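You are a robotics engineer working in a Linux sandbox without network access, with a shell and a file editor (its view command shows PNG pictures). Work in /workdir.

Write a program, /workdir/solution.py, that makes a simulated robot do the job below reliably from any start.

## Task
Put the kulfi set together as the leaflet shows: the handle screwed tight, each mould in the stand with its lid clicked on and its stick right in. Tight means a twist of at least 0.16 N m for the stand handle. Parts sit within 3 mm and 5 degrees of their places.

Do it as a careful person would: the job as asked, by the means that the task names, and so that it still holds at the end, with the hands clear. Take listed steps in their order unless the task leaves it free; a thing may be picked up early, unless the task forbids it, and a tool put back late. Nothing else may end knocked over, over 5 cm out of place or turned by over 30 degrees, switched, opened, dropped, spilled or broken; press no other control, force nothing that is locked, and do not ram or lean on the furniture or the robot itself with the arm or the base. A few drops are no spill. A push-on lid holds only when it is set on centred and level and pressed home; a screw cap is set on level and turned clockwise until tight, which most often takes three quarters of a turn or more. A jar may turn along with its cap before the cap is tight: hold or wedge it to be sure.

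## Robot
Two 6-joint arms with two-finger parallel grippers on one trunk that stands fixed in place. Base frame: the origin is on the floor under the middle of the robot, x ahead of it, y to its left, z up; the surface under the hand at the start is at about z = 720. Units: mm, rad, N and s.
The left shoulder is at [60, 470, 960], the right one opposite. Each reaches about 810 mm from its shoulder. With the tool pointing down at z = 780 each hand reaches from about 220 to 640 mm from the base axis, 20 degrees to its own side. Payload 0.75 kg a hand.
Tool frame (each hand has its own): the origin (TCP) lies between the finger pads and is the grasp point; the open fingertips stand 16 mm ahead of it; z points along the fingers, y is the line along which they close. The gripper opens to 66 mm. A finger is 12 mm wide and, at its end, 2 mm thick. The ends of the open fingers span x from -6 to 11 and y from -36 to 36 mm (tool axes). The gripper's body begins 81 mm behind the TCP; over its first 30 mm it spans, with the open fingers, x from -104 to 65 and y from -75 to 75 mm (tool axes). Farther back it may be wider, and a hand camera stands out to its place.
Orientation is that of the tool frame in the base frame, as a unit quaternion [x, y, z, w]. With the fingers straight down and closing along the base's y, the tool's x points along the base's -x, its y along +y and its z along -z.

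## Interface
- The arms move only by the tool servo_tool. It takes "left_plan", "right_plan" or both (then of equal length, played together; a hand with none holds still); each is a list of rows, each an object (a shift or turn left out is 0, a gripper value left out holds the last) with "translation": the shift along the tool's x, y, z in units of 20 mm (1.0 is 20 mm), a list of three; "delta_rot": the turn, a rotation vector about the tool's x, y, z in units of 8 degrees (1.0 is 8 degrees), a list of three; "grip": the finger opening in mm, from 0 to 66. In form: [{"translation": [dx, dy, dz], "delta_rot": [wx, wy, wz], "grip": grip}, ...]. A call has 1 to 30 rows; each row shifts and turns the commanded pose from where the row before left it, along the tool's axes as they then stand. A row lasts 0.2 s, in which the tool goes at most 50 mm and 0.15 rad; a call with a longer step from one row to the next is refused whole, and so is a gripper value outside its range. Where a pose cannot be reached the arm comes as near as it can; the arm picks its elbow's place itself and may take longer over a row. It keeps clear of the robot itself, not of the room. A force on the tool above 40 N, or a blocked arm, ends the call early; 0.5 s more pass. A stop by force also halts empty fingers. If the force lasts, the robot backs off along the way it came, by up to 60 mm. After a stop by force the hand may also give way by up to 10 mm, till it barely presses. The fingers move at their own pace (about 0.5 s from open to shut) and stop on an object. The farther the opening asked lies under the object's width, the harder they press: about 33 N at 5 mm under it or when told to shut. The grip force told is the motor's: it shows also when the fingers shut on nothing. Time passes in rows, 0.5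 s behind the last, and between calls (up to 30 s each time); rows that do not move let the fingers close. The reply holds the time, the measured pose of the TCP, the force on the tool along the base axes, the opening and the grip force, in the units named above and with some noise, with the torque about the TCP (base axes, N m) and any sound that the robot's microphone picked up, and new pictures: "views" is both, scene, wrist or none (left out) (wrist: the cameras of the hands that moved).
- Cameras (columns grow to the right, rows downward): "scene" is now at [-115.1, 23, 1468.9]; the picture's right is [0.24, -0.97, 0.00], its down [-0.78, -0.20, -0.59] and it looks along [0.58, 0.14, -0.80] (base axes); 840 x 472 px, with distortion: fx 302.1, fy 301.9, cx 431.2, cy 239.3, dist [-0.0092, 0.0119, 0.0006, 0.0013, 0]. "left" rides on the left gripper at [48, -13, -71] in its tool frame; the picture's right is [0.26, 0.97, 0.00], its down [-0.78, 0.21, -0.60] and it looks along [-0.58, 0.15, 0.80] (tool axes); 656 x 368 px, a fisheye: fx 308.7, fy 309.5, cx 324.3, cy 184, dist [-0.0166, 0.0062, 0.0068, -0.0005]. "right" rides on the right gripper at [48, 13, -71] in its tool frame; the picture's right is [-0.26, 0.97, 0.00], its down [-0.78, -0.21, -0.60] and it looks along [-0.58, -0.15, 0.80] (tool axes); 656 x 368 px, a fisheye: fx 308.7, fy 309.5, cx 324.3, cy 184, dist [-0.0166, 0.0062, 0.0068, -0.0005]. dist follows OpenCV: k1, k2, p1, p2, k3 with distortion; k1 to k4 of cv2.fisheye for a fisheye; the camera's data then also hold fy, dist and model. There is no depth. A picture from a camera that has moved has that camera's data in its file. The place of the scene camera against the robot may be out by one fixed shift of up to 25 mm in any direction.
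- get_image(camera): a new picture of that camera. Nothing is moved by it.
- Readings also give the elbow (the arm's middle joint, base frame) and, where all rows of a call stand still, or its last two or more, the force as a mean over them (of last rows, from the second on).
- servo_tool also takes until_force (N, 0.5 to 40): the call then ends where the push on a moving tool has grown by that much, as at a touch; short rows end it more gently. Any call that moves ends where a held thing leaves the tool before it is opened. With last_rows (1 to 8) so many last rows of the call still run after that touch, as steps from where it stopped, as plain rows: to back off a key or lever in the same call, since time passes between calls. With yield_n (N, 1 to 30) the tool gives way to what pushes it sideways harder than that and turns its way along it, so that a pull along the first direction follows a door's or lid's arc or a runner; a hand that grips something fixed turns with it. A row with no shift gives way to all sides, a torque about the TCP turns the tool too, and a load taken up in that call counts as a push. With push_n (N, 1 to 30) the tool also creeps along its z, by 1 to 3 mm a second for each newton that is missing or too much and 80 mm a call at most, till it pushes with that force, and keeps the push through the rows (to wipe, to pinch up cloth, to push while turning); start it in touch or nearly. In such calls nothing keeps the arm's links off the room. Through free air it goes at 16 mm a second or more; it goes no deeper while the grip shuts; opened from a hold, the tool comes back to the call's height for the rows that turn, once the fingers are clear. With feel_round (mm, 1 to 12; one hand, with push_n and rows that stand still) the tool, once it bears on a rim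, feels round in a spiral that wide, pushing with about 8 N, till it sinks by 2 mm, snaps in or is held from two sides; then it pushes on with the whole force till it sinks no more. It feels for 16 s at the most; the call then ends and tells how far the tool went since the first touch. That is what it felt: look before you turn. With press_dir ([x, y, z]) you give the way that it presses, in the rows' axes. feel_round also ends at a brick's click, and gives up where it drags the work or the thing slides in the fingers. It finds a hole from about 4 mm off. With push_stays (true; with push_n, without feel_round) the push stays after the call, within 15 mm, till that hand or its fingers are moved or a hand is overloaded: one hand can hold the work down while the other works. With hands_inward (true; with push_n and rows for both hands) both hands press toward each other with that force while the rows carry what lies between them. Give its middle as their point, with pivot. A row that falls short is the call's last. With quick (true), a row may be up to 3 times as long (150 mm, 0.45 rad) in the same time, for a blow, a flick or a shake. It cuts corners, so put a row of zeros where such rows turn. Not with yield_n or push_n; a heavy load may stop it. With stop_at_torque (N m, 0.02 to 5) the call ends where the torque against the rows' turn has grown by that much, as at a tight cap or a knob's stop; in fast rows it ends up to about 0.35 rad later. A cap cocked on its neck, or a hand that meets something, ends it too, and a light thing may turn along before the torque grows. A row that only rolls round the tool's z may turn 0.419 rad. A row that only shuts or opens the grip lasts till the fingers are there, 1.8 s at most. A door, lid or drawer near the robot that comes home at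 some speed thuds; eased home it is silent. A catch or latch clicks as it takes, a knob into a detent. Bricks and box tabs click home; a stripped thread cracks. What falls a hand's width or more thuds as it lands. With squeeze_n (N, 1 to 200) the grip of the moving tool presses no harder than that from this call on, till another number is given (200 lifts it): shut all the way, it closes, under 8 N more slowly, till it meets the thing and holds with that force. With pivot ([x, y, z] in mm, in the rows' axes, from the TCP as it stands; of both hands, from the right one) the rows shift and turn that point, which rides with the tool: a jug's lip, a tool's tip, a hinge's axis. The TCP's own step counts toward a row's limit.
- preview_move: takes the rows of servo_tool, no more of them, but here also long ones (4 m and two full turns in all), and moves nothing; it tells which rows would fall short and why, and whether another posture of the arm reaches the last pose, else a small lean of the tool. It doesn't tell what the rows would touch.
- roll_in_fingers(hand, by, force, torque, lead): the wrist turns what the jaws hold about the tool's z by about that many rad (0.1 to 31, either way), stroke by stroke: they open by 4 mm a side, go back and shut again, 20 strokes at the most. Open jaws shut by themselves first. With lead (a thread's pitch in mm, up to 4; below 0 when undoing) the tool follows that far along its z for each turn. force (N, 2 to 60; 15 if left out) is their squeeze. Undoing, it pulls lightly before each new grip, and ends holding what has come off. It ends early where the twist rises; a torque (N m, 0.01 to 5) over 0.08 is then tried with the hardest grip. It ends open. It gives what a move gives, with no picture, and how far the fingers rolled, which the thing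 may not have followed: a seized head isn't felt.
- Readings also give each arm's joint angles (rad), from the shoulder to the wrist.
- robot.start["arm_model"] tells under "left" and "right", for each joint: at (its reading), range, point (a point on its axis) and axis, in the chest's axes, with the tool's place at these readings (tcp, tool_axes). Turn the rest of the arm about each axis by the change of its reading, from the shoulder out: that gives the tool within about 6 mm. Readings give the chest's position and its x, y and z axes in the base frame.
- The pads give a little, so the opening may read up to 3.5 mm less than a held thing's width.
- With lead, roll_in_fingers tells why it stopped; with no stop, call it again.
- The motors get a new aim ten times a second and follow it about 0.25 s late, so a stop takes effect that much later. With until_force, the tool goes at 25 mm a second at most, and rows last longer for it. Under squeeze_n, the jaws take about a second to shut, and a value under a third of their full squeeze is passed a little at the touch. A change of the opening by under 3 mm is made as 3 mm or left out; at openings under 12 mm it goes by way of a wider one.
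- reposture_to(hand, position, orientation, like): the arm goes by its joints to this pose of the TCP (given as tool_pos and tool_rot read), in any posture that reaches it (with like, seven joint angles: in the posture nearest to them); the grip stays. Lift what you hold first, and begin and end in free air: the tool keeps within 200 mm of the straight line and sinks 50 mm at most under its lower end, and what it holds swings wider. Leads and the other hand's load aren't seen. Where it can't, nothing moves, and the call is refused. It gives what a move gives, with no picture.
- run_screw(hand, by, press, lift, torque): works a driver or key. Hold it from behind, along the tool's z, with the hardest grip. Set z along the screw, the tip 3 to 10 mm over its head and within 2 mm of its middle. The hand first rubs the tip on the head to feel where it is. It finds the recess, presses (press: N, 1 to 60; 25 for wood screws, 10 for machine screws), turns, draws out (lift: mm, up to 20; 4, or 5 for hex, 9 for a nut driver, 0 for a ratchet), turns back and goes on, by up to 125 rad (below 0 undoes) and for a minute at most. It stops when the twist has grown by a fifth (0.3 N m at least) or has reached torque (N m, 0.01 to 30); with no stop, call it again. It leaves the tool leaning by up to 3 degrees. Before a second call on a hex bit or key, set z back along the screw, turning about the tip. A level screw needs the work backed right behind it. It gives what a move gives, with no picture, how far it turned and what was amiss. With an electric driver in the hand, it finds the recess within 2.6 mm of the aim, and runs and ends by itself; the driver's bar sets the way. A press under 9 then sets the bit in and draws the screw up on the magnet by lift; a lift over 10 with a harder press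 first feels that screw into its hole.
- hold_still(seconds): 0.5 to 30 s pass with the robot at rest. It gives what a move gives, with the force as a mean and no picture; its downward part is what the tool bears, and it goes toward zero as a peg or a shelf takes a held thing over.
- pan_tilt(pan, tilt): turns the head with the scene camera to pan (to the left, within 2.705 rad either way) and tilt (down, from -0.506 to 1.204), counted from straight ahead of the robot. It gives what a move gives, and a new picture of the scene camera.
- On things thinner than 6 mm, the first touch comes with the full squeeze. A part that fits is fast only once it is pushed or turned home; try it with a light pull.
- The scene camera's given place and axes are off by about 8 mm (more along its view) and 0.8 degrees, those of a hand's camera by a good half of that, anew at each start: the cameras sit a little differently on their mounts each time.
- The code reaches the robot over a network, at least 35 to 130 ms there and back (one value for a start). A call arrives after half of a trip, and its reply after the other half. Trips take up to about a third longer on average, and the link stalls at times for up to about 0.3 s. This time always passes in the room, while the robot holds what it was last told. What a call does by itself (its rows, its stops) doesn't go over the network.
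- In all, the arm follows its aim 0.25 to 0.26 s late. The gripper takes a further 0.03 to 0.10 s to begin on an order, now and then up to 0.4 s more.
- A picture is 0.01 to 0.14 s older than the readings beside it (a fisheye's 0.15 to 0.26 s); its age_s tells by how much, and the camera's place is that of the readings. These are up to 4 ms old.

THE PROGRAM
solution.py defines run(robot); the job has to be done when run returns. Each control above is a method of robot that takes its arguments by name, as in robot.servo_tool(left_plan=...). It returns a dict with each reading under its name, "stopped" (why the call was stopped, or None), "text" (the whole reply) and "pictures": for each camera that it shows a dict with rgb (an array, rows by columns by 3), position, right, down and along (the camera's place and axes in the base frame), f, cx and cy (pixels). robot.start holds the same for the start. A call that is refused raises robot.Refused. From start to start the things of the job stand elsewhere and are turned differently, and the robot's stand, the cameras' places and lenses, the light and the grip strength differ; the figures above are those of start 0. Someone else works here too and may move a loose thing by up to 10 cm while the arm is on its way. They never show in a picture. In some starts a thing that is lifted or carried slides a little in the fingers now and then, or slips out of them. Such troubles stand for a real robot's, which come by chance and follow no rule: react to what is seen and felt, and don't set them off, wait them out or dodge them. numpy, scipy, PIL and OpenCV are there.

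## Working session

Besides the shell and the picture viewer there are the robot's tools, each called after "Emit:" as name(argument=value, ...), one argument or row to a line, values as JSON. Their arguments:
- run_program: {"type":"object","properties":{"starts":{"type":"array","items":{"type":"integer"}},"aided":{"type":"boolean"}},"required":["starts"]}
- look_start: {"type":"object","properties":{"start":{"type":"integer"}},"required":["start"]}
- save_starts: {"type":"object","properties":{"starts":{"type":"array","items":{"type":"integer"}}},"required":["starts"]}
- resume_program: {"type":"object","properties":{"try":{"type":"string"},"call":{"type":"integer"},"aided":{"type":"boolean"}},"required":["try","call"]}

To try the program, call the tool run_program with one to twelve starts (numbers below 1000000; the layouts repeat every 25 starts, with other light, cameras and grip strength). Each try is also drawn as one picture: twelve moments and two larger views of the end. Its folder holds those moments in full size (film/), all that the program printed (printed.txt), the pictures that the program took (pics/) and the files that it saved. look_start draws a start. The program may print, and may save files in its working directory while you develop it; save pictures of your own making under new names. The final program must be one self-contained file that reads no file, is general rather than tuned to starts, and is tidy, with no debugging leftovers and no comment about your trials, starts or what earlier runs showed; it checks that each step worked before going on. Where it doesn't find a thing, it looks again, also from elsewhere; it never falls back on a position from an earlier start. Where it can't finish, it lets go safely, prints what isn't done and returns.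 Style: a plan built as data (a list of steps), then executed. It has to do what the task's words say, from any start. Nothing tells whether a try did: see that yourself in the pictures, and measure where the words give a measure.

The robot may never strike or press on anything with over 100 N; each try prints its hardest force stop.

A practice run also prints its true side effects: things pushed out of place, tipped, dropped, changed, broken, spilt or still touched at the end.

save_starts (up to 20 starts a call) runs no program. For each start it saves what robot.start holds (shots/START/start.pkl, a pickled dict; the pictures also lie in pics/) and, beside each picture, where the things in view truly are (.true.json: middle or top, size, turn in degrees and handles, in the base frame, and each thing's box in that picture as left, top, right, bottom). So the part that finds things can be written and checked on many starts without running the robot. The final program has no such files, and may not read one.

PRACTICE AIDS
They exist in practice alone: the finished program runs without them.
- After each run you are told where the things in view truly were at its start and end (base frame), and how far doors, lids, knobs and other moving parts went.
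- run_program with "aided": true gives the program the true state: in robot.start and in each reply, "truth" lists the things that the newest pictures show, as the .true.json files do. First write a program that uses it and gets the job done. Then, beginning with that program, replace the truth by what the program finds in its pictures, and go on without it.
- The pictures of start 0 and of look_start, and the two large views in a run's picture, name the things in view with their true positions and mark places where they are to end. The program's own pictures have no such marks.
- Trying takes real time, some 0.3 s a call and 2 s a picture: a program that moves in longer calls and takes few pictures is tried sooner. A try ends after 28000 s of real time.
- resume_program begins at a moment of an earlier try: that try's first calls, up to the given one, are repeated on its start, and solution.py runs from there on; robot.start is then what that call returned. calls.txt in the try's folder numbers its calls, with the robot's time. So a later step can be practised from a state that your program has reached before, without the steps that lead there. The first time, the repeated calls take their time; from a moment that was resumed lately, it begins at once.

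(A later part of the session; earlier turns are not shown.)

```bash
cd /workdir && cat src/arm.py src/room.py src/eyes.py
```

```text
from world import *  #dev
# ---------------------------------------------------------------- moving a soft arm exactly

FRICTION = np.array([0.0045, 0.0115, 0.008, 0.004, 0.003, 0.005])
SAG = np.array([0.0, -0.004, 0.0, 0.0, 0.002, 0.0])
STIFFNESS = np.array([75.0, 195.0, 205.0, 35.0, 75.0, 10.0]) * 1000
STILL = np.array([0.0005, 0.0006, 0.0008, 0.0012, 0.0012, 0.004])
OPEN = 66.0


class Trouble(Exception):
    """A step did not go as it should."""


def read_joints(reply, hand):
    """Joint angles, refined with the finer readings of the tool's and the elbow's places."""
    read = np.delete(reply[hand + "_joint angles"], 2) * MIRROR[hand]
    tool = pose(reply[hand + "_tool_pos"], Rotation.from_quat(reply[hand + "_tool_rot"]).as_matrix())
    T, points, axes = chain(hand, read)
    weight = np.repeat([10.0, 1250.0], 3)
    elbow = np.zeros((3, 6))
    elbow[:, :2] = np.cross(axes[:2], points[2] - points[0]).T
    A = np.vstack([jacobian(hand, read) * weight[:, None], 10 * elbow, 2500 * np.eye(6)])
    b = np.r_[difference(tool, T) * weight, 10 * (reply[hand + "_elbow"] - points[2]), np.zeros(6)]
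    return read + np.linalg.lstsq(A, b, rcond=None)[0]


def between(A, B, step=25.0, turn=0.1):
    """Evenly spaced poses from just after A to B."""
    d = difference(B, A)
    n = int(max(1, np.ceil(np.linalg.norm(d[:3]) / step), np.ceil(np.linalg.norm(d[3:]) / turn)))
    return [nudge(A, d * (i + 1) / n) for i in range(n)]


class Arm:
    """One arm. Each joint sticks until its aim leads it by more than its friction, so the aim gets that lead."""

    def __init__(self, robot, world, hand, on_reply):
        self.robot, self.hand, self.on_reply = robot, hand, on_reply
        self.tool = Tool(world, hand, read_joints(robot.start, hand))
        self.aim = forward(hand, self.tool.q)
        self.sag, self.friction, self.way = SAG.copy(), FRICTION.copy(), np.zeros(6)
        mount = inv(self.aim) @ Picture(robot.start["pictures"][hand]).given
        self.camera = Frame(world, self.tool, mount, np.repeat([3.8, 0.006], 3))
        self.held = None
        self.read(robot.start)

    @property
    def at(self):
        return self.tool.at

    def read(self, reply):
        self.tool.moved_to(read_joints(reply, self.hand))
        self.width = reply[self.hand + "_gripper_width"]
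        self.force, self.moment = np.array(reply[self.hand + "_force"]), np.array(reply[self.hand + "_moment"])

    def send(self, aims, rest=1, grip=None, turn=0.14, **options):
        """Play tool aims as rows; returns why the arm was stopped, or None."""
        rows = []
        for target in aims:
            for T in between(self.aim, target, 45.0, turn):
                step = inv(self.aim) @ T
                step[:3, 3] = step[:3, 3].round(1)
                rows.append({"translation": (step[:3, 3] / 20).tolist(),
                             "delta_rot": (rotvec(step[:3, :3]) / np.radians(8)).tolist()})
                self.aim = pose(apply(self.aim, step[:3, 3]), rot(rotvec(T[:3, :3])))
        rows += [{"translation": [0.0, 0.0, 0.0]} for _ in range(rest)]
        if grip is not None:
            rows[0]["grip"] = float(np.clip(grip, 0, OPEN))
        for first in range(0, len(rows), 30):
            reply = self.robot.servo_tool(**{self.hand + "_plan": rows[first:first + 30]}, **options)
            self.on_reply(reply)
            if reply["stopped"]:
                self.stay()
                return reply["stopped"]
        return None

    def stay(self):
        """Make the pose that is read the arm's aim, so that the aim is known again."""
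        self.aim = forward(self.hand, self.tool.q)
        try:
            self.on_reply(self.robot.reposture_to(
                hand=self.hand, position=self.aim[:3, 3].tolist(),
                orientation=Rotation.from_matrix(self.aim[:3, :3]).as_quat().tolist(),
                like=np.insert(self.tool.q * MIRROR[self.hand], 2, 0.0).tolist()))
        except self.robot.Refused as e:
            print("  stay refused", e)  #dev
            pass

    def lag(self):
        """How far the aim leads each joint, counted from the middle of the friction's band."""
        return solve(self.hand, self.aim) - self.tool.q - self.sag

    def learn_friction(self, way, gain):
        """Correct the friction's band after a free move that ended with the joints going that way."""
        lag = self.lag()
        pushed = np.where(way != 0, way, np.sign(lag) * (np.abs(lag) > self.friction))
        error = gain * np.clip(np.abs(pushed) * (lag - pushed * self.friction), -0.02, 0.02)
        widening = 0.3 * error * (pushed == -self.way)
        self.sag = np.clip(self.sag + error - widening, -0.06, 0.06)
        self.friction = np.clip(self.friction + pushed * widening, 0.4 * FRICTION, FRICTION + 0.012)
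        self.way = np.where(way != 0, way, self.way)

    def track(self, joints, free=True, **options):
        """Follow true joint angles, one set a row."""
        last, way, aims = self.tool.q, np.zeros(6), []
        for q in map(self.tool.motor_joints, joints):
            moving = np.abs(q - last) > STILL
            turning = moving & (np.sign(q - last) != way)
            way = np.where(moving, np.sign(q - last), way)
            lead = self.sag + way * self.friction
            if turning[:3].any() and (not aims or np.abs(q - last).max() < 0.03):
                aims.append(forward(self.hand, last + lead))
            last = np.where(moving, q, last)
            aims.append(forward(self.hand, last + lead))
        stopped = self.send(aims, **options)
        if stopped:
            raise Trouble(stopped)
        if free and np.linalg.norm(forward(self.hand, joints[-1])[:3, 3] - self.at[:3, 3]) > 20:
            self.stay()
            raise Trouble("the %s arm fell short" % self.hand)
        if free:
            self.learn_friction(way * moving, 0.7)

    def move(self, *targets, step=15.0, **options):
        """In straight lines through true tool poses."""
        poses = [T for A, B in zip((self.at,) + targets, targets) for T in between(A, B, step)]
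        joints = [inverse(self.hand, T) for T in poses]
        if any(q is None for q in joints):
            raise Trouble("a place is out of the %s arm's reach" % self.hand)
        self.track(joints, **options)

    def creep(self, point, goal, free=True):
        """Shift the aim, without turning it, so that a point of the tool comes to goal."""
        before, lag, here = self.tool.q, self.lag(), apply(self.at, point)
        to_joints = np.linalg.inv(jacobian(self.hand, before))[:, :3]
        to_point = (carried(here - self.at[:3, 3]) @ jacobian(self.hand, self.tool.true_joints(before)))[:3]
        friction = np.maximum(self.friction, np.abs(lag))
        shift = wanted = goal - here
        for pitch in (2.0, 0.5, 0.15):
            shifts = shift + pitch * (np.indices((17, 17, 17)).reshape(3, -1).T - 8)
            lead = lag + shifts @ to_joints.T
            miss = (lead - np.clip(lead, -friction, friction)) @ to_point.T - wanted
            cost = (miss ** 2) @ (1, 1, 0.3) + 0.003 * ((shifts - wanted) ** 2).sum(1)
            shift = shifts[np.argmin(cost)]
        stopped = self.send(between(self.aim, shifted(self.aim, shift), 5.0))
        if stopped:
            raise Trouble(stopped)
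        if free:
            moved = self.tool.q - before
            self.learn_friction(np.sign(moved) * (np.abs(moved) > STILL), 0.8)

    def settle(self, point, goal, across=0.6, up=1.2, tries=5):
        for _ in range(tries):
            miss = goal - apply(self.at, point)
            print("    miss", miss.round(1))  #dev
            if np.hypot(miss[0], miss[1]) < across and abs(miss[2]) < up:
                break
            self.creep(point, goal)

    def press(self, T, point, force):
        """Aim so that a point of the tool, held up at the tool pose T, pushes straight down with that force."""
        q, push = solve(self.hand, T), -force * UP
        torques = jacobian(self.hand, q).T @ np.r_[push, np.cross(T[:3, :3] @ point, push)]
        aim = forward(self.hand, self.tool.motor_joints(q) + self.sag + torques / STIFFNESS)
        return self.send(between(self.aim, aim, 4.0))

    def roll(self, angle, turn=0.4, **options):
        """Turn the last joint alone."""
        count = int(np.ceil(abs(angle) / turn))
        aims = [self.aim @ pose(R=rot_z(angle * (i + 1) / count)) for i in range(count)]
        return self.send(aims, turn=turn + 0.01, **options)

    def grip(self, width, **options):
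        self.send([], grip=width, **options)
from arm import *  #dev
from scipy.sparse.csgraph import dijkstra  #dev
# ---------------------------------------------------------------- things, and free ways between them

PAD_MIDDLE, PAD_END = np.array([0.5, 0.0, 4.0]), np.array([1.5, 0.0, 13.0])


class Kind:
    """What all things of one sort have in common.

    They are held with the pad point (tool axes) at grip_height, where they are grip_width wide;
    support is the share of their edges that a picture has to show.
    """

    def __init__(self, name, shape, grip_height=0.0, grip_width=0.0, pad=PAD_MIDDLE, support=1.0):
        self.name, self.shape, self.support = name, shape, support
        self.grip_height, self.grip_width, self.pad = grip_height, grip_width, pad
        rings = [np.array([x, y, z]) + r * spokes(int(4 + 0.7 * r)) for x, y, r0, z0, r1, z1, _ in shape.cones
                 for r, z in np.linspace((r0, z0), (r1, z1), int(2 + (z1 - z0) / 12))]
        points = np.vstack([shape.edges[:, :3]] + rings)
        self.cloud = points[np.unique(np.round(points / 5), axis=0, return_index=True)[1]]
        self.radius, self.height = np.hypot(points[:, 0], points[:, 1]).max(), points[:, 2].max()


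STAND = Kind("stand", stand_shape(), 62.0, 6.0, PAD_END, 0.55)
HANDLE = Kind("handle", handle_shape(), 117.0, 27.4, PAD_MIDDLE, 0.42)
MOULD = Kind("mould", mould_shape(), 82.0, 42.0, PAD_MIDDLE, 0.4)
LID = Kind("lid", lid_shape(), 20.5, 16.8, PAD_END, 0.42)
STICK = Kind("stick", stick_shape(), 100.0, 12.8, PAD_MIDDLE, 0.48)
BLOCK = Kind("block", block_shape())
LEAFLET = Kind("leaflet", leaflet_shape())


class Thing:
    def __init__(self, world, kind, T, sigma):
        self.kind, self.frame = kind, Frame(world, world.table, T, sigma)

    @property
    def at(self):
        return self.frame.at

    def rides_on(self, frame):
        above = self.frame
        while above is not None and above is not frame:
            above = getattr(above, "parent", None)
        return above is frame


FINGER = finger_solids(0.0).hulls[:2]
BODY = gripper_body()
BODY_CORNERS = np.vstack([box(*spans) for spans in GRIPPER_BOXES])
BODY_EDGES = np.vstack([box(*[np.linspace(*span, 9) if i == k else span for i, span in enumerate(spans)])
                        for spans in GRIPPER_BOXES for k in range(3)])
PLATFORM_FRONT, PLATFORM_TOP = 180.0, 838.0


def platform_gap(points):
    """The distance to the platform that the arms stand on."""
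    return np.maximum(points[:, 0] - PLATFORM_FRONT, points[:, 2] - PLATFORM_TOP).min()


def arm_cloud(hand, q, width):
    """Balls (centre and radius) that cover an arm with room to spare."""
    T, joints, _ = chain(hand, q)
    fingers = [(0, side * (width / 2 + out), z) for side in (1, -1) for out, z in ((0, 10), (8, -15), (16, -45))]
    hand_points = apply(T, np.vstack([BODY_CORNERS, fingers]))
    links = np.vstack([np.linspace(joints[2], joints[3], 8), np.linspace(joints[3], apply(T, (0, 0, -110)), 3)])
    return np.vstack([np.insert(hand_points, 3, 35.0, axis=1), np.insert(links, 3, 75.0, axis=1)])


class Space:
    """What an arm has to keep clear of: the table, some things and further balls."""

    def __init__(self, things, balls=()):
        self.balls = np.vstack([np.insert(apply(t.at, t.kind.cloud), 3, 0.0, axis=1) for t in things]
                               + list(balls) + [np.zeros((1, 4))])

    def clearance(self, arm, q, width, load=None):
        """The least distance to the arm, its fingers at that opening and a load (kind, pose in the tool)."""
        T, joints, _ = chain(arm.hand, q)
        body = apply(T, BODY_EDGES)
        off, forearm = self.balls[:, :3] - joints[2], unit(joints[3] - joints[2])
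        off -= np.outer(np.clip(off @ forearm, 0, FOREARM), forearm)
        gaps = [(np.linalg.norm(off, axis=1) - self.balls[:, 3]).min() - 40,
                body[:, 2].min() - TABLE_Z, apply(T, (2, 0, 17))[2] - TABLE_Z + 6]
        if platform_gap(body) < 50:
            gaps += [platform_gap(body) + 8, platform_gap(apply(forward(arm.hand, arm.tool.motor_joints(q)), BODY_EDGES))]
        points = (self.balls[:, :3] - T[:3, 3]) @ T[:3, :3]
        near = np.linalg.norm(points - (0, 0, -60), axis=1) - self.balls[:, 3] < 220
        if near.any():
            points, radii = points[near], self.balls[near, 3]
            folded = np.column_stack([points[:, 0], np.abs(points[:, 1]) - width / 2, points[:, 2]])
            for hulls, at in ((BODY.hulls, points), (FINGER, folded)):
                gaps += [((at @ planes[:, :3].T + planes[:, 3]).max(1) - radii).min() for planes in hulls]
            if load:
                x, y, z = apply(inv(load[1]), points).T
                gaps.append((np.max([np.hypot(x, y) - load[0].radius, -z, z - load[0].height], axis=0) - radii).min())
        if load:
            carried_points = apply(T @ load[1], load[0].cloud)
            gaps += [carried_points[:, 2].min() - TABLE_Z, platform_gap(carried_points)]
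        return min(gaps)

    def least(self, arm, poses, width, load=None, enough=0.0):
        """The least clearance over tool poses; -inf if one is out of reach."""
        joints = [inverse(arm.hand, T, EASY_REACH) for T in poses]
        gap = np.inf if all(q is not None for q in joints) else -np.inf
        for q in joints:
            if gap > enough:
                gap = min(gap, self.clearance(arm, q, width, load))
        return gap


JOINT_TRAVEL = np.array([550.0, 550.0, 400.0, 200.0, 250.0, 200.0])


def joint_steps(a, b, length):
    return np.linspace(a, b, 2 + int(np.linalg.norm((b - a) * JOINT_TRAVEL) / length))[1:]


def route(space, arm, start, goal, width, load):
    """Corners of a short way in joint space that keeps its distance from everything."""
    def clearance(q):
        return space.clearance(arm, q, width, load)

    def clear(q):
        slack = [gap - 1 + 0.15 * np.linalg.norm((q - end) * JOINT_TRAVEL) for end, gap in ends]
        return clearance(q) >= min(18.0, *slack)

    ends = [(q, clearance(q)) for q in (start, goal)]
    detours = [shifted(forward(arm.hand, q), up * UP + rot_z(q[0]) @ (-back, aside, 0)) for q in (start, goal)
               for up in (0, 45, 100, 170) for back in (0, 50, 130, 220) for aside in (0, -90, 90)]
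    nodes = [start, goal] + [q for q in (inverse(arm.hand, T, EASY_REACH) for T in detours) if q is not None]
    spots = np.array(nodes) * JOINT_TRAVEL
    cost, checked = np.linalg.norm(spots[:, None] - spots, axis=2) + 30, set()
    for i in range(2, len(nodes)):
        if not clear(nodes[i]):
            cost[i] = cost[:, i] = 0
    while True:
        lengths, before = dijkstra(cost, indices=1, return_predecessors=True)
        if not np.isfinite(lengths[0]):
            raise Trouble("the %s arm finds no free way" % arm.hand)
        way = [0]
        while way[-1] != 1:
            way.append(before[way[-1]])
        for i, j in zip(way, way[1:]):
            if (i, j) not in checked and not all(map(clear, joint_steps(nodes[i], nodes[j], 12.0))):
                cost[i, j] = cost[j, i] = 0
                break
            checked.add((i, j))
        else:
            return [nodes[i] for i in way]
from room import *  #dev
# ---------------------------------------------------------------- keeping track with the hand cameras

# Doubt about a pose, in its parent's axes: three shifts and three turns.
SLID = np.array([1.0, 1.0, 0.01, 1e-4, 1e-4, 0.03])
IN_FINGERS = np.array([1.0, 0.3, 1.0, 0.012, 0.03, 0.012])
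LOOSE = np.array([1.0, 1.0, 1.0, 0.015, 0.015, 1e-4])


class Bench:
    """The arms, the things before them and what has been heard."""

    def __init__(self, robot):
        self.robot, self.world, self.things, self.heard = robot, World(), [], ""
        self.arms = [Arm(robot, self.world, hand, self.read) for hand in HANDS]
        self.finger_views = dict.fromkeys(HANDS, 0)

    def read(self, reply):
        for arm in self.arms:
            arm.read(reply)
        self.heard += str(reply.get("heard") or "")
        self.dev_read(reply)  #dev

    def other(self, arm):
        return self.arms[1 - self.arms.index(arm)]

    def all_of(self, kind):
        return [thing for thing in self.things if thing.kind is kind]

    def space(self, arm=None, without=()):
        """The things that stay where they are and, given an arm, the other arm."""
        riding = [t for t in self.things if arm and t.rides_on(arm.tool)]
        balls = [arm_cloud(a.hand, a.tool.true_joints(a.tool.q), a.width) for a in self.arms if arm and a is not arm]
        return Space([t for t in self.things if t not in without and t not in riding], balls)

    def blockers(self, camera, thing):
        back = inv(camera)
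        hands = [(shape, back @ arm.at, 1.0) for arm in self.arms for shape in (finger_solids(round(arm.width)), BODY)
                 if shape is not BODY or np.linalg.norm(arm.camera.at[:3, 3] - camera[:3, 3]) > 1]
        return hands + [(t.kind.shape, back @ t.at, 0.3) for t in self.things if t is not thing]

    def recognise(self, picture, camera, thing, extra=0.0):
        """Take in where a picture shows a thing: True, False if it is not there, None if it cannot tell."""
        T, J, cov = self.world.expect(camera, thing.frame)
        fit = locate(picture, thing.kind.shape, T, cov, self.blockers(camera.at, thing), 8 if thing.kind is STAND else 4)
        if not fit or fit.count < (120 if thing.kind is STAND else 22):
            return None
        found = camera.at @ fit.T
        twin = any(np.linalg.norm(found[:3, 3] - t.at[:3, 3]) < 2 * thing.kind.radius
                   for t in self.all_of(thing.kind) if t is not thing)
        good = bool(fit.support > thing.kind.support + extra and fit.surprise < 30 and not twin)
        self.dev_fit(picture, thing, fit, good)  #dev
        if good:
            self.world.learn(J, cov, difference(fit.T, T), fit.information)
        return good

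    def search(self, picture, camera, thing):
        """Like recognise, with more and more doubt about the place while the thing is not found."""
        seen = self.recognise(picture, camera, thing)
        for scale in (3, 10):
            if seen is False:
                cov = self.world.cov.copy()
                self.doubt(thing, scale)
                seen = bool(self.recognise(picture, camera, thing, 0.04))
                if not seen:
                    self.world.cov = cov
        return seen

    def doubt(self, thing, scale=1.0):
        held = isinstance(thing.frame.parent, Tool)
        flat = thing.frame.parent is self.world.table and thing.kind is not STICK
        thing.frame.loosen(scale * (IN_FINGERS if held else SLID if flat else LOOSE), thing.kind.grip_height)

    def look(self, arm, *wanted):
        """Take a picture with a hand camera; tells for each wanted thing whether it was seen."""
        picture = Picture(self.robot.get_image(camera=arm.hand)["pictures"][arm.hand])
        self.dev_picture(picture, arm)  #dev
        if self.finger_views[arm.hand] < 4 and arm.width > 60:
            self.finger_views[arm.hand] += 1
            T, J, cov = self.world.expect(arm.camera, arm.tool)
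            fit = locate(picture, finger_edges(arm.width), T, cov, [])
            if fit and fit.support > 0.6:
                self.world.learn(J, cov, difference(fit.T, T), fit.information)
        seen = {}
        for thing in sorted(self.things, key=lambda t: (t.kind is not STAND, t not in wanted)):
            if thing in wanted:
                seen[thing] = self.search(picture, arm.camera, thing)
            elif thing.kind.support < 1 and np.linalg.norm(thing.at[:3, 3] - arm.camera.at[:3, 3]) < 400:
                self.recognise(picture, arm.camera, thing, 0.03)
        self.dev_looked(arm, wanted)  #dev
        return [seen[thing] for thing in wanted]
```

```bash
cd /workdir && cat src/moves.py src/dev.py src/exp9.py
```

```text
from eyes import *  #dev
# ---------------------------------------------------------------- choosing poses, picking up and setting down

LEANS = np.radians([-12, 0, 12, 24, 35, 45, 55, 65, 75])
TURNS = np.radians([0, -15, 15, -30, 30, -45, 45, -60, 60, -80, 80, -100, 100, -125, 125, -150, 150])
FINGER_ROOM = 20.0


def bearing(hand, point):
    return np.arctan2(*(point - SHOULDER[hand])[1::-1])


def grasp_pose(kind, T, heading, lean):
    """The tool pose that holds a thing of that kind standing at T."""
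    R = align(UP, T[:3, 2]) @ hand_axes(heading, lean)
    return pose(apply(T, kind.grip_height * UP) - R @ kind.pad, R)


def backed(T, distance):
    """A tool pose drawn back and up."""
    return shifted(T, distance * unit(0.5 * UP - T[:3, 2]))


def upright_pose(held, foot, axes):
    """The tool pose, turned least from axes, at which a thing held at that pose stands upright on foot."""
    R = align(axes @ held[:3, 2], UP) @ axes
    return pose(foot - R @ held[:3, 3], R)


def held_lean(thing):
    """The lean at which the tool holds a thing upright."""
    return np.arctan2(-thing.frame.T[0, 2], -thing.frame.T[2, 2])


def effort(hand, T, gap):
    """How much speaks against working at a tool pose with that clearance."""
    if gap < 4:
        return np.inf
    q = solve(hand, T)
    return (max(0.0, 16 - gap) ** 2 / 40 + max(0.0, wrist_reach(hand, T) - 540) / 40 + max(0.0, 0.5 - q[4]) * 4
            + 2 * (q[3] * np.sin(q[4])) ** 2 + 0.2 * q[3] ** 2 + 0.1 * q[5] ** 2)


class Hands(Bench):
    def travel(self, arm, target, width=None):
        """Go to a tool pose by a free way, and set empty fingers to that width there."""
        goal = inverse(arm.hand, target)
        if goal is None:
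            raise Trouble("a place is out of the %s arm's reach" % arm.hand)
        load = arm.held and (arm.held.kind, arm.held.frame.T)
        corners = route(self.space(arm), arm, arm.tool.true_joints(arm.tool.q), goal, arm.width, load)
        pace = 35.0 if load else 55.0
        arm.track([q for a, b in zip(corners, corners[1:]) for q in [*joint_steps(a, b, pace), b]], rest=2)
        if width is not None and abs(width - arm.width) > 3:
            arm.grip(width)

    def park(self, arm):
        side = np.sign(SHOULDER[arm.hand][1])
        self.travel(arm, pose(SHOULDER[arm.hand] + (260, 80 * side, 60), hand_axes(0.0, 0.0)))

    def make_room(self, arm, *poses):
        """Park the other arm if it is in the way of these tool poses."""
        other = self.other(arm)
        space = Space([], [arm_cloud(other.hand, other.tool.true_joints(other.tool.q), other.width)])
        if min(space.clearance(arm, solve(arm.hand, T), OPEN) for T in poses) < 0:
            self.park(other)

    def view_pose(self, arm, point, heading, lean, distance):
        R, mount = hand_axes(heading, lean), arm.camera.T
        return pose(point - R @ (mount[:3, 3] + distance * unit(mount[:3, 2] - 0.12 * mount[:3, 1])), R)

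    def watch(self, arm, point, busy=(), besides=()):
        """Bring an arm's camera to where it sees a point well, clear of the other arm's busy poses."""
        worker = self.other(arm)
        poses = list(busy) + [worker.at]
        space = Space(self.things, [arm_cloud(worker.hand, solve(worker.hand, T), OPEN) for T in poses])
        marks = np.vstack([point + 20 * spokes(8), point + np.outer((0, 5, 10, 20), UP)])
        solids = [(t.kind.shape, t.at) for t in self.things if t not in besides]
        solids += [(shape, T) for T in busy[-1:] for shape in (BODY, finger_solids(30))]
        choices = []
        for T in [arm.at] + [self.view_pose(arm, point, bearing(arm.hand, point) + turn, lean, distance)
                             for turn in TURNS[[0, 3, 4, 7, 8]] for lean in (0.1, 0.35, 0.6)
                             for distance in (180, 230, 290, 360)]:
            cost = effort(arm.hand, T, space.least(arm, [T], OPEN) - 12)
            if np.isfinite(cost):
                eye = apply(T, arm.camera.T[:3, 3])
                hidden = hidden_by([(shape, shifted(at, -eye), 0.0) for shape, at in solids], marks - eye).mean()
                sight = unit(point - eye)
                along = abs(sight @ (poses[-2] @ worker.camera.T)[:3, 2]) if busy else 0.0
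                off_axis = np.arccos(np.clip(sight @ (T @ arm.camera.T)[:3, 2], -1, 1))
                choices.append((0.3 * cost + 6 * hidden + np.linalg.norm(point - eye) / 120 + along ** 2
                                + 10 * max(0.0, off_axis - 0.35) + 0.4 * (len(choices) > 0), T))
        if not choices:
            raise Trouble("the %s camera finds no place to look from" % arm.hand)
        best = min(choices, key=lambda choice: choice[0])[1]
        if np.abs(best - arm.at).max() > 0.01 or arm.width < 60:
            self.travel(arm, best, OPEN)

    def best_heading(self, arm, space, kind, T, lean, rise):
        """The least effort, and its heading, to hold a thing standing at T and to come and go there."""
        best = (np.inf, 0.0)
        for heading in bearing(arm.hand, T[:3, 3]) + TURNS:
            grasp = grasp_pose(kind, T, heading, lean)
            if wrist_reach(arm.hand, grasp) < EASY_REACH and effort(arm.hand, grasp, np.inf) < best[0]:
                poses = [grasp, backed(grasp, 30), backed(grasp, 70), shifted(grasp, rise * UP)]
                gap = space.least(arm, poses, kind.grip_width + FINGER_ROOM)
                best = min(best, (effort(arm.hand, grasp, gap), heading))
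        return best

    def pick(self, arm, thing, heading, lean):
        """Go to a thing, looking at it on the way, and shut the fingers on it."""
        kind = thing.kind

        def grasp():
            return grasp_pose(kind, thing.at, heading, lean)

        self.make_room(arm, grasp(), backed(grasp(), 70))
        self.travel(arm, backed(grasp(), 70), min(OPEN, kind.grip_width + FINGER_ROOM))
        for distance in (28, 0):
            if not self.look(arm, thing)[0]:
                raise Trouble("the %s is not where it was" % kind.name)
            arm.move(backed(grasp(), distance + 3 * (kind.pad is PAD_END)), step=10.0, rest=2)
        self.look(arm, thing)
        arm.settle(kind.pad, apply(grasp(), kind.pad), 1.0, 1.2, 3)
        arm.grip(0)
        if abs(arm.width - kind.grip_width + 1.5) > 3.5:
            raise Trouble("the fingers did not get hold of the %s" % kind.name)

    def take_along(self, arm, thing):
        """Let a thing ride in the shut fingers, which have centred it between them."""
        held = inv(arm.at) @ thing.at
        axis = unit(held[:3, 2] * (1, 0, 1))
        middle = apply(held, thing.kind.grip_height * UP) * (1, 0, 1)
        centred = pose(middle - thing.kind.grip_height * axis, align(held[:3, 2], axis) @ held[:3, :3])
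        thing.frame.reset(arm.tool, centred, IN_FINGERS, thing.kind.grip_height)
        arm.held = thing

    def check_hold(self, arm):
        thing = arm.held
        self.doubt(thing, 0.5)
        if arm.width < thing.kind.grip_width - 5.5 or self.look(arm, thing)[0] is False:
            raise Trouble("the %s is no longer in the fingers" % thing.kind.name)

    def let_go(self, arm, onto):
        thing, arm.held = arm.held, None
        thing.frame.attach(onto, FIXED)
        arm.grip(min(OPEN, thing.kind.grip_width + FINGER_ROOM))
        arm.move(backed(arm.at, 60), step=10.0, rest=2)
import pickle,time
np.set_printoptions(precision=2,suppress=True,linewidth=170)
KINDS={'kulfi stand':STAND,'kulfi mould':MOULD,'kulfi stick':STICK,'mould lid':LID,'stand handle':HANDLE}
class Counted:
    def __init__(s,r,n=0): s.r=r; s.n=n; s.start=r.start; s.Refused=r.Refused; s.truth=r.start.get('truth'); s.t=0
    def __getattr__(s,k):
        if k.startswith('__') or k=='r': raise AttributeError(k)
        f=getattr(s.r,k)
        def g(**a):
            s.n+=1; r=f(**a); s.t=r.get('time',s.t)
            if r.get('pictures'): s.truth=r.get('truth'); s.pic=list(r['pictures'].values())[0]
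            return r
        return g
    def __getstate__(s): return dict(n=s.n)
def _names(): return {id(v):k for k,v in globals().items() if (isinstance(v,type) and v.__module__==Counted.__module__) or isinstance(v,Kind)}
def checkpoint(L,name):
    N=_names()
    class P(pickle.Pickler):
        def persistent_id(s,o): return N.get(id(o))
    P(open('%s_%d.ck'%(name,L.robot.n),'wb')).dump(L); print('CHECKPOINT',name,'call',L.robot.n,'t',L.robot.t)
def restore(robot,path):
    class U(pickle.Unpickler):
        def persistent_load(s,k): return globals()[k]
    L=U(open(path,'rb')).load(); L.robot.__init__(robot,L.robot.n); return L
DEV={}
def dev_read(s,r):
    x={k:v for k,v in r.items() if not k.startswith(('left','right','chest','head')) and k not in('stopped','text','time','truth','pictures')}
    if x: print('  EXTRA',s.robot.n,x)
def dev_picture(s,P,arm):
    DEV['im']=cv2.resize(P.rgb[...,::-1],None,fx=2,fy=2,interpolation=cv2.INTER_CUBIC); DEV['out']=[]
def dev_fit(s,P,t,f,good):
    DEV['out'].append((t,good,'%s%s n%d s%.2f x%.0f'%(t.kind.name,'' if good else '!!',f.count,f.support,f.surprise)))
    uv=P.project(apply(f.T,f.line.points))
    for p,g in zip(uv,f.share.sum(1)>0.4): cv2.circle(DEV['im'],tuple(np.round(((p+0.5)*2-0.5)*16).astype(int)),10,((0,255,0) if good else (0,255,255)) if g else (0,0,255),-1,cv2.LINE_AA,4)
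def dev_looked(s,arm,wanted):
    h=arm.hand if arm else 'scene'
    cv2.imwrite('o%04d_%s.jpg'%(s.robot.n,h),DEV['im'],[1,80])
    print('  look',s.robot.n,h,'; '.join(x for t,g,x in DEV['out'] if t in wanted or t.kind is STAND),'|',' '.join(x.replace(' ',',') for t,g,x in DEV['out'] if t not in wanted and t.kind is not STAND and not g))
def true(s,t):
    c=apply(t.at,t.kind.height/2*UP); L=[x for x in s.robot.truth or [] if KINDS.get(x['name']) is t.kind]
    if not L: return None
    x=min(L,key=lambda x:np.linalg.norm(np.array(x['centre'])-c)); return 'TRUE',x['centre'],x['yaw'],x['tilt'],x['foot_top_z'],'est',c.round(1).tolist(),round(float(np.degrees(np.arccos(min(1,t.at[2,2])))),1)
def state(s,A,tag):
    print(tag,'t',s.robot.t,'tcp',A.at[:3,3],'F',A.force,'M',A.moment,'w',A.width,'lag',(A.lag()*1e3).round(0))
def from_truth(s):
    for t in s.robot.start['truth']:
        k=KINDS.get(t['name'])
        if k:
            tl=0.03 if k is STICK else 1e-3
            s.things.append(Thing(s.world,k,pose([*t['centre'][:2],t['foot_top_z'][0]-720],rot_z(np.radians(t['yaw']))),[2,2,0.05,tl,tl,0.01 if k is STAND else 1e-4]))
        if t['name']=='stick block': s.things.append(Thing(s.world,BLOCK,pose([*t['centre'][:2],0],rot_z(np.radians(t['yaw']))),FIXED))
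for f in (dev_read,dev_picture,dev_fit,dev_looked,true,state,from_truth): setattr(Bench,f.__name__,f)
def run(robot):
    J=Job(Counted(robot)); J.from_truth(); Job.on_table=lambda s,p,r:p[0]-r>240 and abs(p[1])+r<480 and p[0]<650
    for A in J.arms: A.stay()
    for A in J.arms: J.park(A)
    J.robot.get_image(camera='scene')
    for A in J.arms[::-1]:
        C=J.stand.at[:3,3]+40*UP; b=bearing(A.hand,C)
        for t,ln,d in((0,0.3,330),(0.6,0.3,300),(-0.6,0.3,300),(0,0.5,260)):
            T=J.view_pose(A,C,b+t,ln,d)
            if inverse(A.hand,T,EASY_REACH) is not None: J.make_room(A,T); J.travel(A,T); J.look(A,J.stand)
    J.place_stand(); J.fit(HANDLE); checkpoint(J,'set'); J.screw(); checkpoint(J,'screwed')
    for k in ON_STAND:
        for i in range(4): J.fit(k); checkpoint(J,k.name)
```

```bash
cd /workdir && cat src/job.py
```

```text
from moves import *  #dev
# ---------------------------------------------------------------- the job

Joint = namedtuple("Joint", "base entry depth")
Way = namedtuple("Way", "cost arm thing lean heading")

ON_STAND = (MOULD, LID, STICK)
EASY = 3.5
SCREW_REACH = 555.0
TIGHT = 0.25


def lean_cost(lean):
    return 1.5 * (lean - 0.15) ** 2 + 2 * max(0.0, -lean)


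class Job(Hands):
    def __init__(self, robot):
        super().__init__(robot)
        self.stacks = [[] for _ in SEATS]

    @property
    def stand(self):
        return self.all_of(STAND)[0]

    @property
    def handle(self):
        return self.all_of(HANDLE)[0]

    def loose(self, kind):
        return [thing for thing in self.all_of(kind) if not thing.rides_on(self.stand.frame)]

    def open_joints(self, kind):
        """The joints that a thing of that kind can go into next, by the number of their seat."""
        if kind is HANDLE:
            return {None: Joint(self.stand, STUD_TOP * UP, 9.5)}
        joints = {}
        for number, (seat, stack) in enumerate(zip(SEATS, self.stacks)):
            if len(stack) == ON_STAND.index(kind):
                joints[number] = (Joint(self.stand, seat + RING_TOP * UP, RING_TOP - SEAT_TOP) if kind is MOULD else
                                  Joint(stack[-1], MOULD_HEIGHT * UP, LID_OVERLAP) if kind is LID else
                                  Joint(stack[-1], LID_HEIGHT * UP, STICK_SHOULDER))
        return joints

    def best_put(self, arm, kind, lean, without=()):
        """The least effort to fit a thing held with that lean, with its heading and seat."""
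        best = (np.inf, 0.0, None)
        for number, joint in self.open_joints(kind).items():
            space = self.space(without=[*without] + [joint.base] * (joint.base is not self.stand))
            home = pose(apply(joint.base.at, joint.entry) - joint.depth * UP)
            cost, heading = self.best_heading(arm, space, kind, home, lean, joint.depth + 22)
            if cost < best[0]:
                best = (cost, heading, number)
        return best

    def ways_to_pick(self, things):
        return [Way(cost + lean_cost(lean), arm, thing, lean, heading)
                for thing in things for space in [self.space(without=[thing])] for arm in self.arms for lean in LEANS
                for cost, heading in [self.best_heading(arm, space, thing.kind, thing.at, lean, self.rise(thing))]
                if np.isfinite(cost)]

    def rise(self, thing):
        return 52.0 if thing.kind is STICK else 25.0

    def choose(self, kind):
        """The easiest way to pick up a thing of that kind so that it can be fitted; the stand is moved if need be."""
        for moves_left in (2, 1, 0):
            picks = self.ways_to_pick(self.loose(kind))
            if not picks:
                raise Trouble("no hand can get at a %s" % kind.name)
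            puts = {key: self.best_put(key[0], kind, key[1])[0] for key in {(way.arm, way.lean) for way in picks}}
            best = min(picks, key=lambda way: way.cost + puts[way.arm, way.lean])
            print("CHOOSE", kind.name, best.arm.hand, "lean %.0f pick %.1f put %.1f" % (np.degrees(best.lean), best.cost, puts[best.arm, best.lean]))  #dev
            if puts[best.arm, best.lean] < (EASY if moves_left == 2 else np.inf):
                return best
            if moves_left:
                self.bring_stand(self.seat_cost(min(picks, key=lambda way: way.cost).arm, kind))
        raise Trouble("no hand can bring a %s to its place" % kind.name)

    # ------------------------------------------------------------ moving the stand

    def seat_cost(self, arm, kind):
        """How awkward the open seats are for an arm, as a function of the stand's pose."""
        seats = np.array([SEATS[n] if n is not None else 0 * UP for n in self.open_joints(kind)])

        def cost(T):
            outward, to_shoulder = (seats @ T[:3, :3].T)[:, :2], (SHOULDER[arm.hand] - apply(T, seats))[:, :2]
            distance = np.linalg.norm(to_shoulder, axis=1)
            facing = (outward * to_shoulder).sum(1) / (RING_SPACING * distance)
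            each = np.maximum(np.abs(distance - 440) - 70, 0) / 40 + 4 * np.maximum(-0.3 - facing, 0)
            return each.min() + np.minimum(each, 4).mean()
        return cost

    def stand_places(self, cost):
        """Poses for the stand, the best first, each with how high to carry it there and what is in the way."""
        here, choices = self.stand.at, []
        others = [t for t in self.things if not t.rides_on(self.stand.frame) and t.at[2, 3] < TABLE_Z + 60]
        clouds = [apply(t.at, t.kind.cloud)[::3] for t in others]
        points, owner = np.vstack(clouds), np.repeat(np.arange(len(others)), [len(c) for c in clouds])
        shifts = [0 * UP] + [r * spoke for r in (25, 50, 80, 110, 145, 180, 220, 260, 310) for spoke in spokes(24)]
        candidates = [np.r_[shift, 0, 0, turn] for shift in shifts for turn in np.radians(np.arange(-180, 181, 15))
                      if self.on_table(here[:3, 3] + shift, 95.0)]
        ranked = sorted(((cost(nudge(here, d)) + np.linalg.norm(d[:3]) / 250 + 0.15 * abs(d[5]), i)
                         for i, d in enumerate(candidates)))
        for base, i in ranked:
            if len(choices) > 40 and base > sorted(c[0] for c in choices)[40]:
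                break
            poses = between(here, nudge(here, candidates[i]), 30.0, 0.3)
            gaps = np.array([np.abs(apply(inv(T), points)[:, :2]).max(1) - PLATE for T in poses])
            swept = {others[k] for k in owner[gaps.min(0) < 7]}
            blocking = {others[k] for k in owner[gaps[-1] < 14]} | {t for t in swept if t.kind is not LID}
            if all(t.kind in (MOULD, LID, HANDLE) for t in blocking):
                lift = 38.0 if swept - blocking else 10.0
                choices.append((base + 2.5 * len(blocking) + lift / 30, candidates[i], lift, blocking))
        return [choice[1:] for choice in sorted(choices, key=lambda choice: choice[0])]

    def bring_stand(self, cost):
        """Carry the stand, by its stud or its handle, to where the cost is least."""
        stand = self.stand
        grip = self.handle if self.handle.rides_on(stand.frame) else stand
        for change, lift, blocking in self.stand_places(cost):
            if self.way_to_carry(grip, change, lift, blocking):
                break
        else:
            raise Trouble("there is no better place for the stand")
        path = [nudge(stand.at, change * share) for share in np.linspace(0, 1, 9)]
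        print("STAND", stand.at[:2, 3], change[[0, 1, 5]], lift, [t.kind.name for t in blocking])  #dev
        for thing in blocking:
            self.set_aside(thing, path)
        way = self.way_to_carry(grip, change, lift, ())
        if not way:
            raise Trouble("no hand can get at the stand")
        self.carry_stand(way, change, lift)

    def way_to_carry(self, grip, change, lift, without):
        space, ways = self.space(without=[grip, *without]), []
        rest = self.space(without=[t for t in self.things if t.rides_on(self.stand.frame)] + [*without])
        for arm in self.arms:
            for lean in LEANS[1:-1] if not arm.held else ():
                for heading in bearing(arm.hand, grip.at[:3, 3]) + TURNS:
                    first = grasp_pose(grip.kind, grip.at, heading, lean)
                    last = grasp_pose(grip.kind, shifted(grip.at, change[:3]), heading + change[5], lean)
                    if max(wrist_reach(arm.hand, first), wrist_reach(arm.hand, last)) < EASY_REACH:
                        cost = effort(arm.hand, first, 20) + effort(arm.hand, last, 20) + lean_cost(lean)
                        ways.append(Way(cost, arm, grip, lean, heading))
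        for way in sorted(ways, key=lambda way: way.cost)[:25]:
            poses = [grasp_pose(grip.kind, shifted(grip.at, share * change[:3]), way.heading + share * change[5], way.lean)
                     for share in np.linspace(0, 1, 9)]
            width = grip.kind.grip_width + FINGER_ROOM
            moving = [shifted(T, lift * UP) for T in poses] + [poses[-1], backed(poses[-1], 60)]
            if (space.least(way.arm, [poses[0], backed(poses[0], 30), backed(poses[0], 70)], width) > 4
                    and rest.least(way.arm, moving, width) > 8
                    and np.abs(np.diff([solve(way.arm.hand, T) for T in poses], axis=0)).max() < 1):
                return way
        return None

    def carry_stand(self, way, change, lift):
        arm, grip, stand = way.arm, way.thing, self.stand
        poses = [grasp_pose(grip.kind, shifted(grip.at, share * change[:3]), way.heading + share * change[5], way.lean)
                 for share in np.linspace(0, 1, 9)]
        self.make_room(arm, *poses)
        self.pick(arm, grip, way.heading, way.lean)
        start, hold = stand.at, inv(stand.at) @ arm.at
        arm.move(shifted(arm.at, lift * UP), step=6.0)
        self.state(arm, "lifted")  #dev
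        arm.move(*[shifted(nudge(start, change * share), lift * UP) @ hold for share in np.linspace(0, 1, 5)], step=12.0)
        self.state(arm, "carried")  #dev
        arm.move(shifted(nudge(start, change), -1.0 * UP) @ hold, step=5.0, free=False)
        self.state(arm, "down")  #dev
        end = inv(self.world.table.at) @ arm.at @ inv(hold)
        yaw = np.arctan2(end[1, 0], end[0, 0])
        stand.frame.reset(self.world.table, pose(end[:3, 3] * (1, 1, 0), rot_z(yaw)), 3 * SLID)
        arm.grip(grip.kind.grip_width + FINGER_ROOM)
        arm.move(backed(arm.at, 60), step=10.0, rest=2)
        self.confirm(arm, stand)

    def confirm(self, arm, thing):
        """See a thing with one hand camera or else with the other."""
        if not self.look(arm, thing)[0]:
            watcher = self.other(arm)
            self.watch(watcher, apply(thing.at, thing.kind.grip_height * UP), besides=[thing])
            if not self.look(watcher, thing)[0]:
                raise Trouble("the %s is not where it was left" % thing.kind.name)
        print("  ", self.true(thing))  #dev

    def set_aside(self, thing, path):
        """Move a thing to a free spot of the table, away from the stand's path."""
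        ways = self.ways_to_pick([thing])
        if not ways:
            raise Trouble("no hand can get at the %s that is in the way" % thing.kind.name)
        way = min(ways, key=lambda way: way.cost)
        self.take(way)
        self.put_down(way.arm, path)

    def put_down(self, arm, path=()):
        thing, kind = arm.held, arm.held.kind
        lean = held_lean(thing)
        space = self.space(without=[thing])
        taken = np.vstack([space.balls[:-1, :2]] + [apply(T, STAND.cloud[::8])[:, :2] for T in path])
        spots = [SHOULDER[arm.hand] * (1, 1, 0) + TABLE_Z * UP + r * spoke for r in range(330, 560, 30) for spoke in spokes(72)]
        ranked = sorted((max(0.0, 80 - room) / 20 + np.linalg.norm(spot - thing.at[:3, 3]) / 200, i)
                        for i, spot in enumerate(spots) if self.on_table(spot, 60.0)
                        for room in [np.linalg.norm(taken - spot[:2], axis=1).min()] if room > kind.radius + 20)
        for _, i in ranked[:30]:
            cost, heading = self.best_heading(arm, space, kind, pose(spots[i]), lean, 25.0)
            if cost < EASY:
                break
        else:
            raise Trouble("there is no room on the table for the %s" % kind.name)
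        foot = spots[i] + (self.world.table.at[2, 3] - TABLE_Z) * UP
        self.make_room(arm, grasp_pose(kind, pose(foot), heading, lean))
        self.travel(arm, upright_pose(thing.frame.T, foot + 20 * UP, hand_axes(heading, lean)))
        self.check_hold(arm)
        arm.move(upright_pose(thing.frame.T, foot + 7 * UP, hand_axes(heading, lean)), step=5.0)
        arm.creep(thing.frame.T[:3, 3], foot - 0.5 * UP, free=False)
        self.let_go(arm, self.world.table)
        thing.frame.reset(self.world.table, pose(thing.frame.T[:3, 3] * (1, 1, 0)), 2 * SLID)
        self.confirm(arm, thing)

    # ------------------------------------------------------------ fitting the parts

    def take(self, way):
        self.pick(way.arm, way.thing, way.heading, way.lean)
        self.take_along(way.arm, way.thing)
        way.arm.move(shifted(way.arm.at, self.rise(way.thing) * UP), step=10.0, rest=2)
        self.check_hold(way.arm)

    def fit(self, kind):
        """Bring one more thing of that kind into its joint."""
        if not any(arm.held for arm in self.arms):
            self.take(self.choose(kind))
        arm = next(arm for arm in self.arms if arm.held)
        thing, watcher, lean = arm.held, self.other(arm), held_lean(arm.held)
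        cost, heading, number = self.best_put(arm, kind, lean, [thing])
        if not np.isfinite(cost):
            raise Trouble("the %s cannot be fitted the way it is held" % kind.name)
        joint = self.open_joints(kind)[number]

        def foot(height):
            return apply(joint.base.at, joint.entry) + height * UP

        def held_at(height):
            return upright_pose(thing.frame.T, foot(height), hand_axes(heading, lean))

        self.make_room(arm, held_at(22), held_at(-joint.depth))
        self.travel(arm, held_at(22))
        self.check_hold(arm)
        self.watch(watcher, foot(3), [backed(held_at(-joint.depth), 60), held_at(-joint.depth), held_at(8)], [thing])
        self.see(watcher, thing, joint.base)
        arm.move(held_at(11), step=5.0)
        arm.creep(thing.frame.T[:3, 3], foot(5))
        self.see(watcher, thing, joint.base)
        arm.settle(thing.frame.T[:3, 3], foot(2.5), 0.8, 1.5, 4)
        self.lower(arm, foot, joint.depth - 3 * (kind is STICK))
        if kind is LID:
            self.click(arm, foot(0), hand_axes(heading, lean))
        self.let_go(arm, joint.base.frame)
        thing.frame.reset(joint.base.frame, pose(joint.entry - joint.depth * UP), 0.6 * LOOSE)
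        for part in [self.stand] + (self.stacks[number] if number is not None else []):
            self.doubt(part, 0.4)
        self.confirm(watcher, thing)
        off = thing.frame.T[:3, 3] - joint.entry + joint.depth * UP
        print("FITTED", kind.name, number, off, thing.frame.T[:2, 2], "t", self.robot.t)  #dev
        if np.linalg.norm(off) > 2.8 or thing.frame.T[2, 2] < np.cos(0.08):
            raise Trouble("the %s does not sit in its place" % kind.name)
        if number is not None:
            self.stacks[number].append(thing)

    def see(self, arm, *things):
        for thing, seen in zip(things, self.look(arm, self.stand, *things)[1:]):
            if seen is False and (thing.kind is not MOULD or thing.frame.parent is self.stand.frame):
                raise Trouble("the %s is not where it should be" % thing.kind.name)

    def lower(self, arm, foot, depth):
        """Let the held thing down into its joint, giving up where it is held up."""
        thing = arm.held
        for height in [h for h in (-1.5, -6, -12, -22, -36, -52) if h > 2 - depth] + [-depth]:
            arm.creep(thing.frame.T[:3, 3], foot(height), free=False)
            print("    lower", height, thing.at[:3, 3] - foot(0), arm.force)  #dev
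            if thing.at[2, 3] - foot(height)[2] > 4.5:
                arm.move(shifted(arm.at, (20 - height) * UP), step=8.0)
                raise Trouble("the %s does not go in" % thing.kind.name)

    def click(self, arm, middle, axes):
        """Press the held lid down, harder and harder, until it snaps."""
        lid, self.heard, trim = arm.held, "", 0 * UP
        for force in (5, 9, 13, 17, 21, 25, 29, 33):
            off = (middle - lid.at[:3, 3]) * (1, 1, 0)
            trim = np.clip(trim + 0.5 * off, -3, 3)
            stopped = arm.press(upright_pose(lid.frame.T, lid.at[:3, 3] + off + trim, axes), LID.pad, force)
            print("    press", force, lid.at[:3, 3] - middle, lid.at[:2, 2] * 57.3, arm.force)  #dev
            if stopped or "snap" in self.heard:
                break
        arm.press(upright_pose(lid.frame.T, np.r_[middle[:2], lid.at[2, 3]], axes), LID.pad, 0)
        if "snap" not in self.heard:
            print("NO SNAP")  #dev

    # ------------------------------------------------------------ the handle

    def screwing_arm(self, point):
        return min(self.arms, key=lambda arm: np.linalg.norm((point - SHOULDER[arm.hand])[:2]))

    def place_stand(self):
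        """See to it that the stand is where the handle can be set on and turned from above."""
        ways = self.ways_to_pick([self.handle])
        if not ways:
            raise Trouble("no hand can get at the handle")
        setter = min(ways, key=lambda way: way.cost).arm

        def reach(arm, T):
            return np.linalg.norm((T[:3, 3] - SHOULDER[arm.hand])[:2])

        def shortfall(T):
            return max(0.0, reach(self.screwing_arm(T[:3, 3]), T) - SCREW_REACH, reach(setter, T) - 690)

        if shortfall(self.stand.at) > 10:
            later = self.seat_cost(setter, MOULD)
            self.bring_stand(lambda T: 5 * shortfall(T) + later(T))

    def screw(self):
        stand, handle = self.stand, self.handle
        arm = self.screwing_arm(stand.at[:3, 3])
        watcher = self.other(arm)

        def on_knob(roll):
            return grasp_pose(HANDLE, pose(apply(handle.at, 117 * UP) - 117 * UP),
                              bearing(arm.hand, stand.at[:3, 3]) - roll, 0.0)

        sweep = [on_knob(roll) for roll in np.linspace(-2.8, 2.8, 7)]
        self.make_room(arm, *sweep)
        self.travel(arm, backed(on_knob(-2.75), 45), HANDLE.grip_width + FINGER_ROOM)
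        self.watch(watcher, apply(stand.at, 80 * UP), sweep, [handle, stand])
        arm.move(on_knob(-2.75), step=10.0)
        for _ in range(10):
            self.see(watcher, handle)
            print("  foot", handle.frame.T[:3, 3], self.true(handle), self.true(stand))  #dev
            arm.move(on_knob(-2.75))
            arm.settle(HANDLE.pad, apply(handle.at, 117 * UP), 0.9, 2.5, 3)
            arm.grip(0)
            arm.press(on_knob(-2.75), HANDLE.pad, 8)
            self.state(arm, "pressed")  #dev
            stopped = arm.roll(5.5, 0.3, stop_at_torque=0.12)
            self.state(arm, "rolled %s" % stopped)  #dev
            if stopped:
                break
            arm.press(arm.at, HANDLE.pad, 0)
            arm.grip(HANDLE.grip_width + FINGER_ROOM)
            arm.roll(-5.5)
            stand.frame.loosen(SLID * (2, 2, 1, 1, 1, 5))
            handle.frame.reset(stand.frame, pose(handle.frame.T[2, 3] * UP), (0.2, 0.2, 1.0, 0.005, 0.005, 1e-4))
        checkpoint(self, "tight")  #dev
        arm.press(arm.at, HANDLE.pad, 12)
        for _ in range(12):
            arm.roll(0.025, rest=2)
            self.state(arm, "more %.3f" % arm.tool.q[5])  #dev
            stand.frame.loosen(SLID); self.look(watcher, stand, handle); print(self.true(handle), self.true(stand))  #dev
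        arm.press(arm.at, HANDLE.pad, 0)
        arm.grip(HANDLE.grip_width + FINGER_ROOM)
        arm.move(backed(arm.at, 45), step=10.0, rest=2)
```

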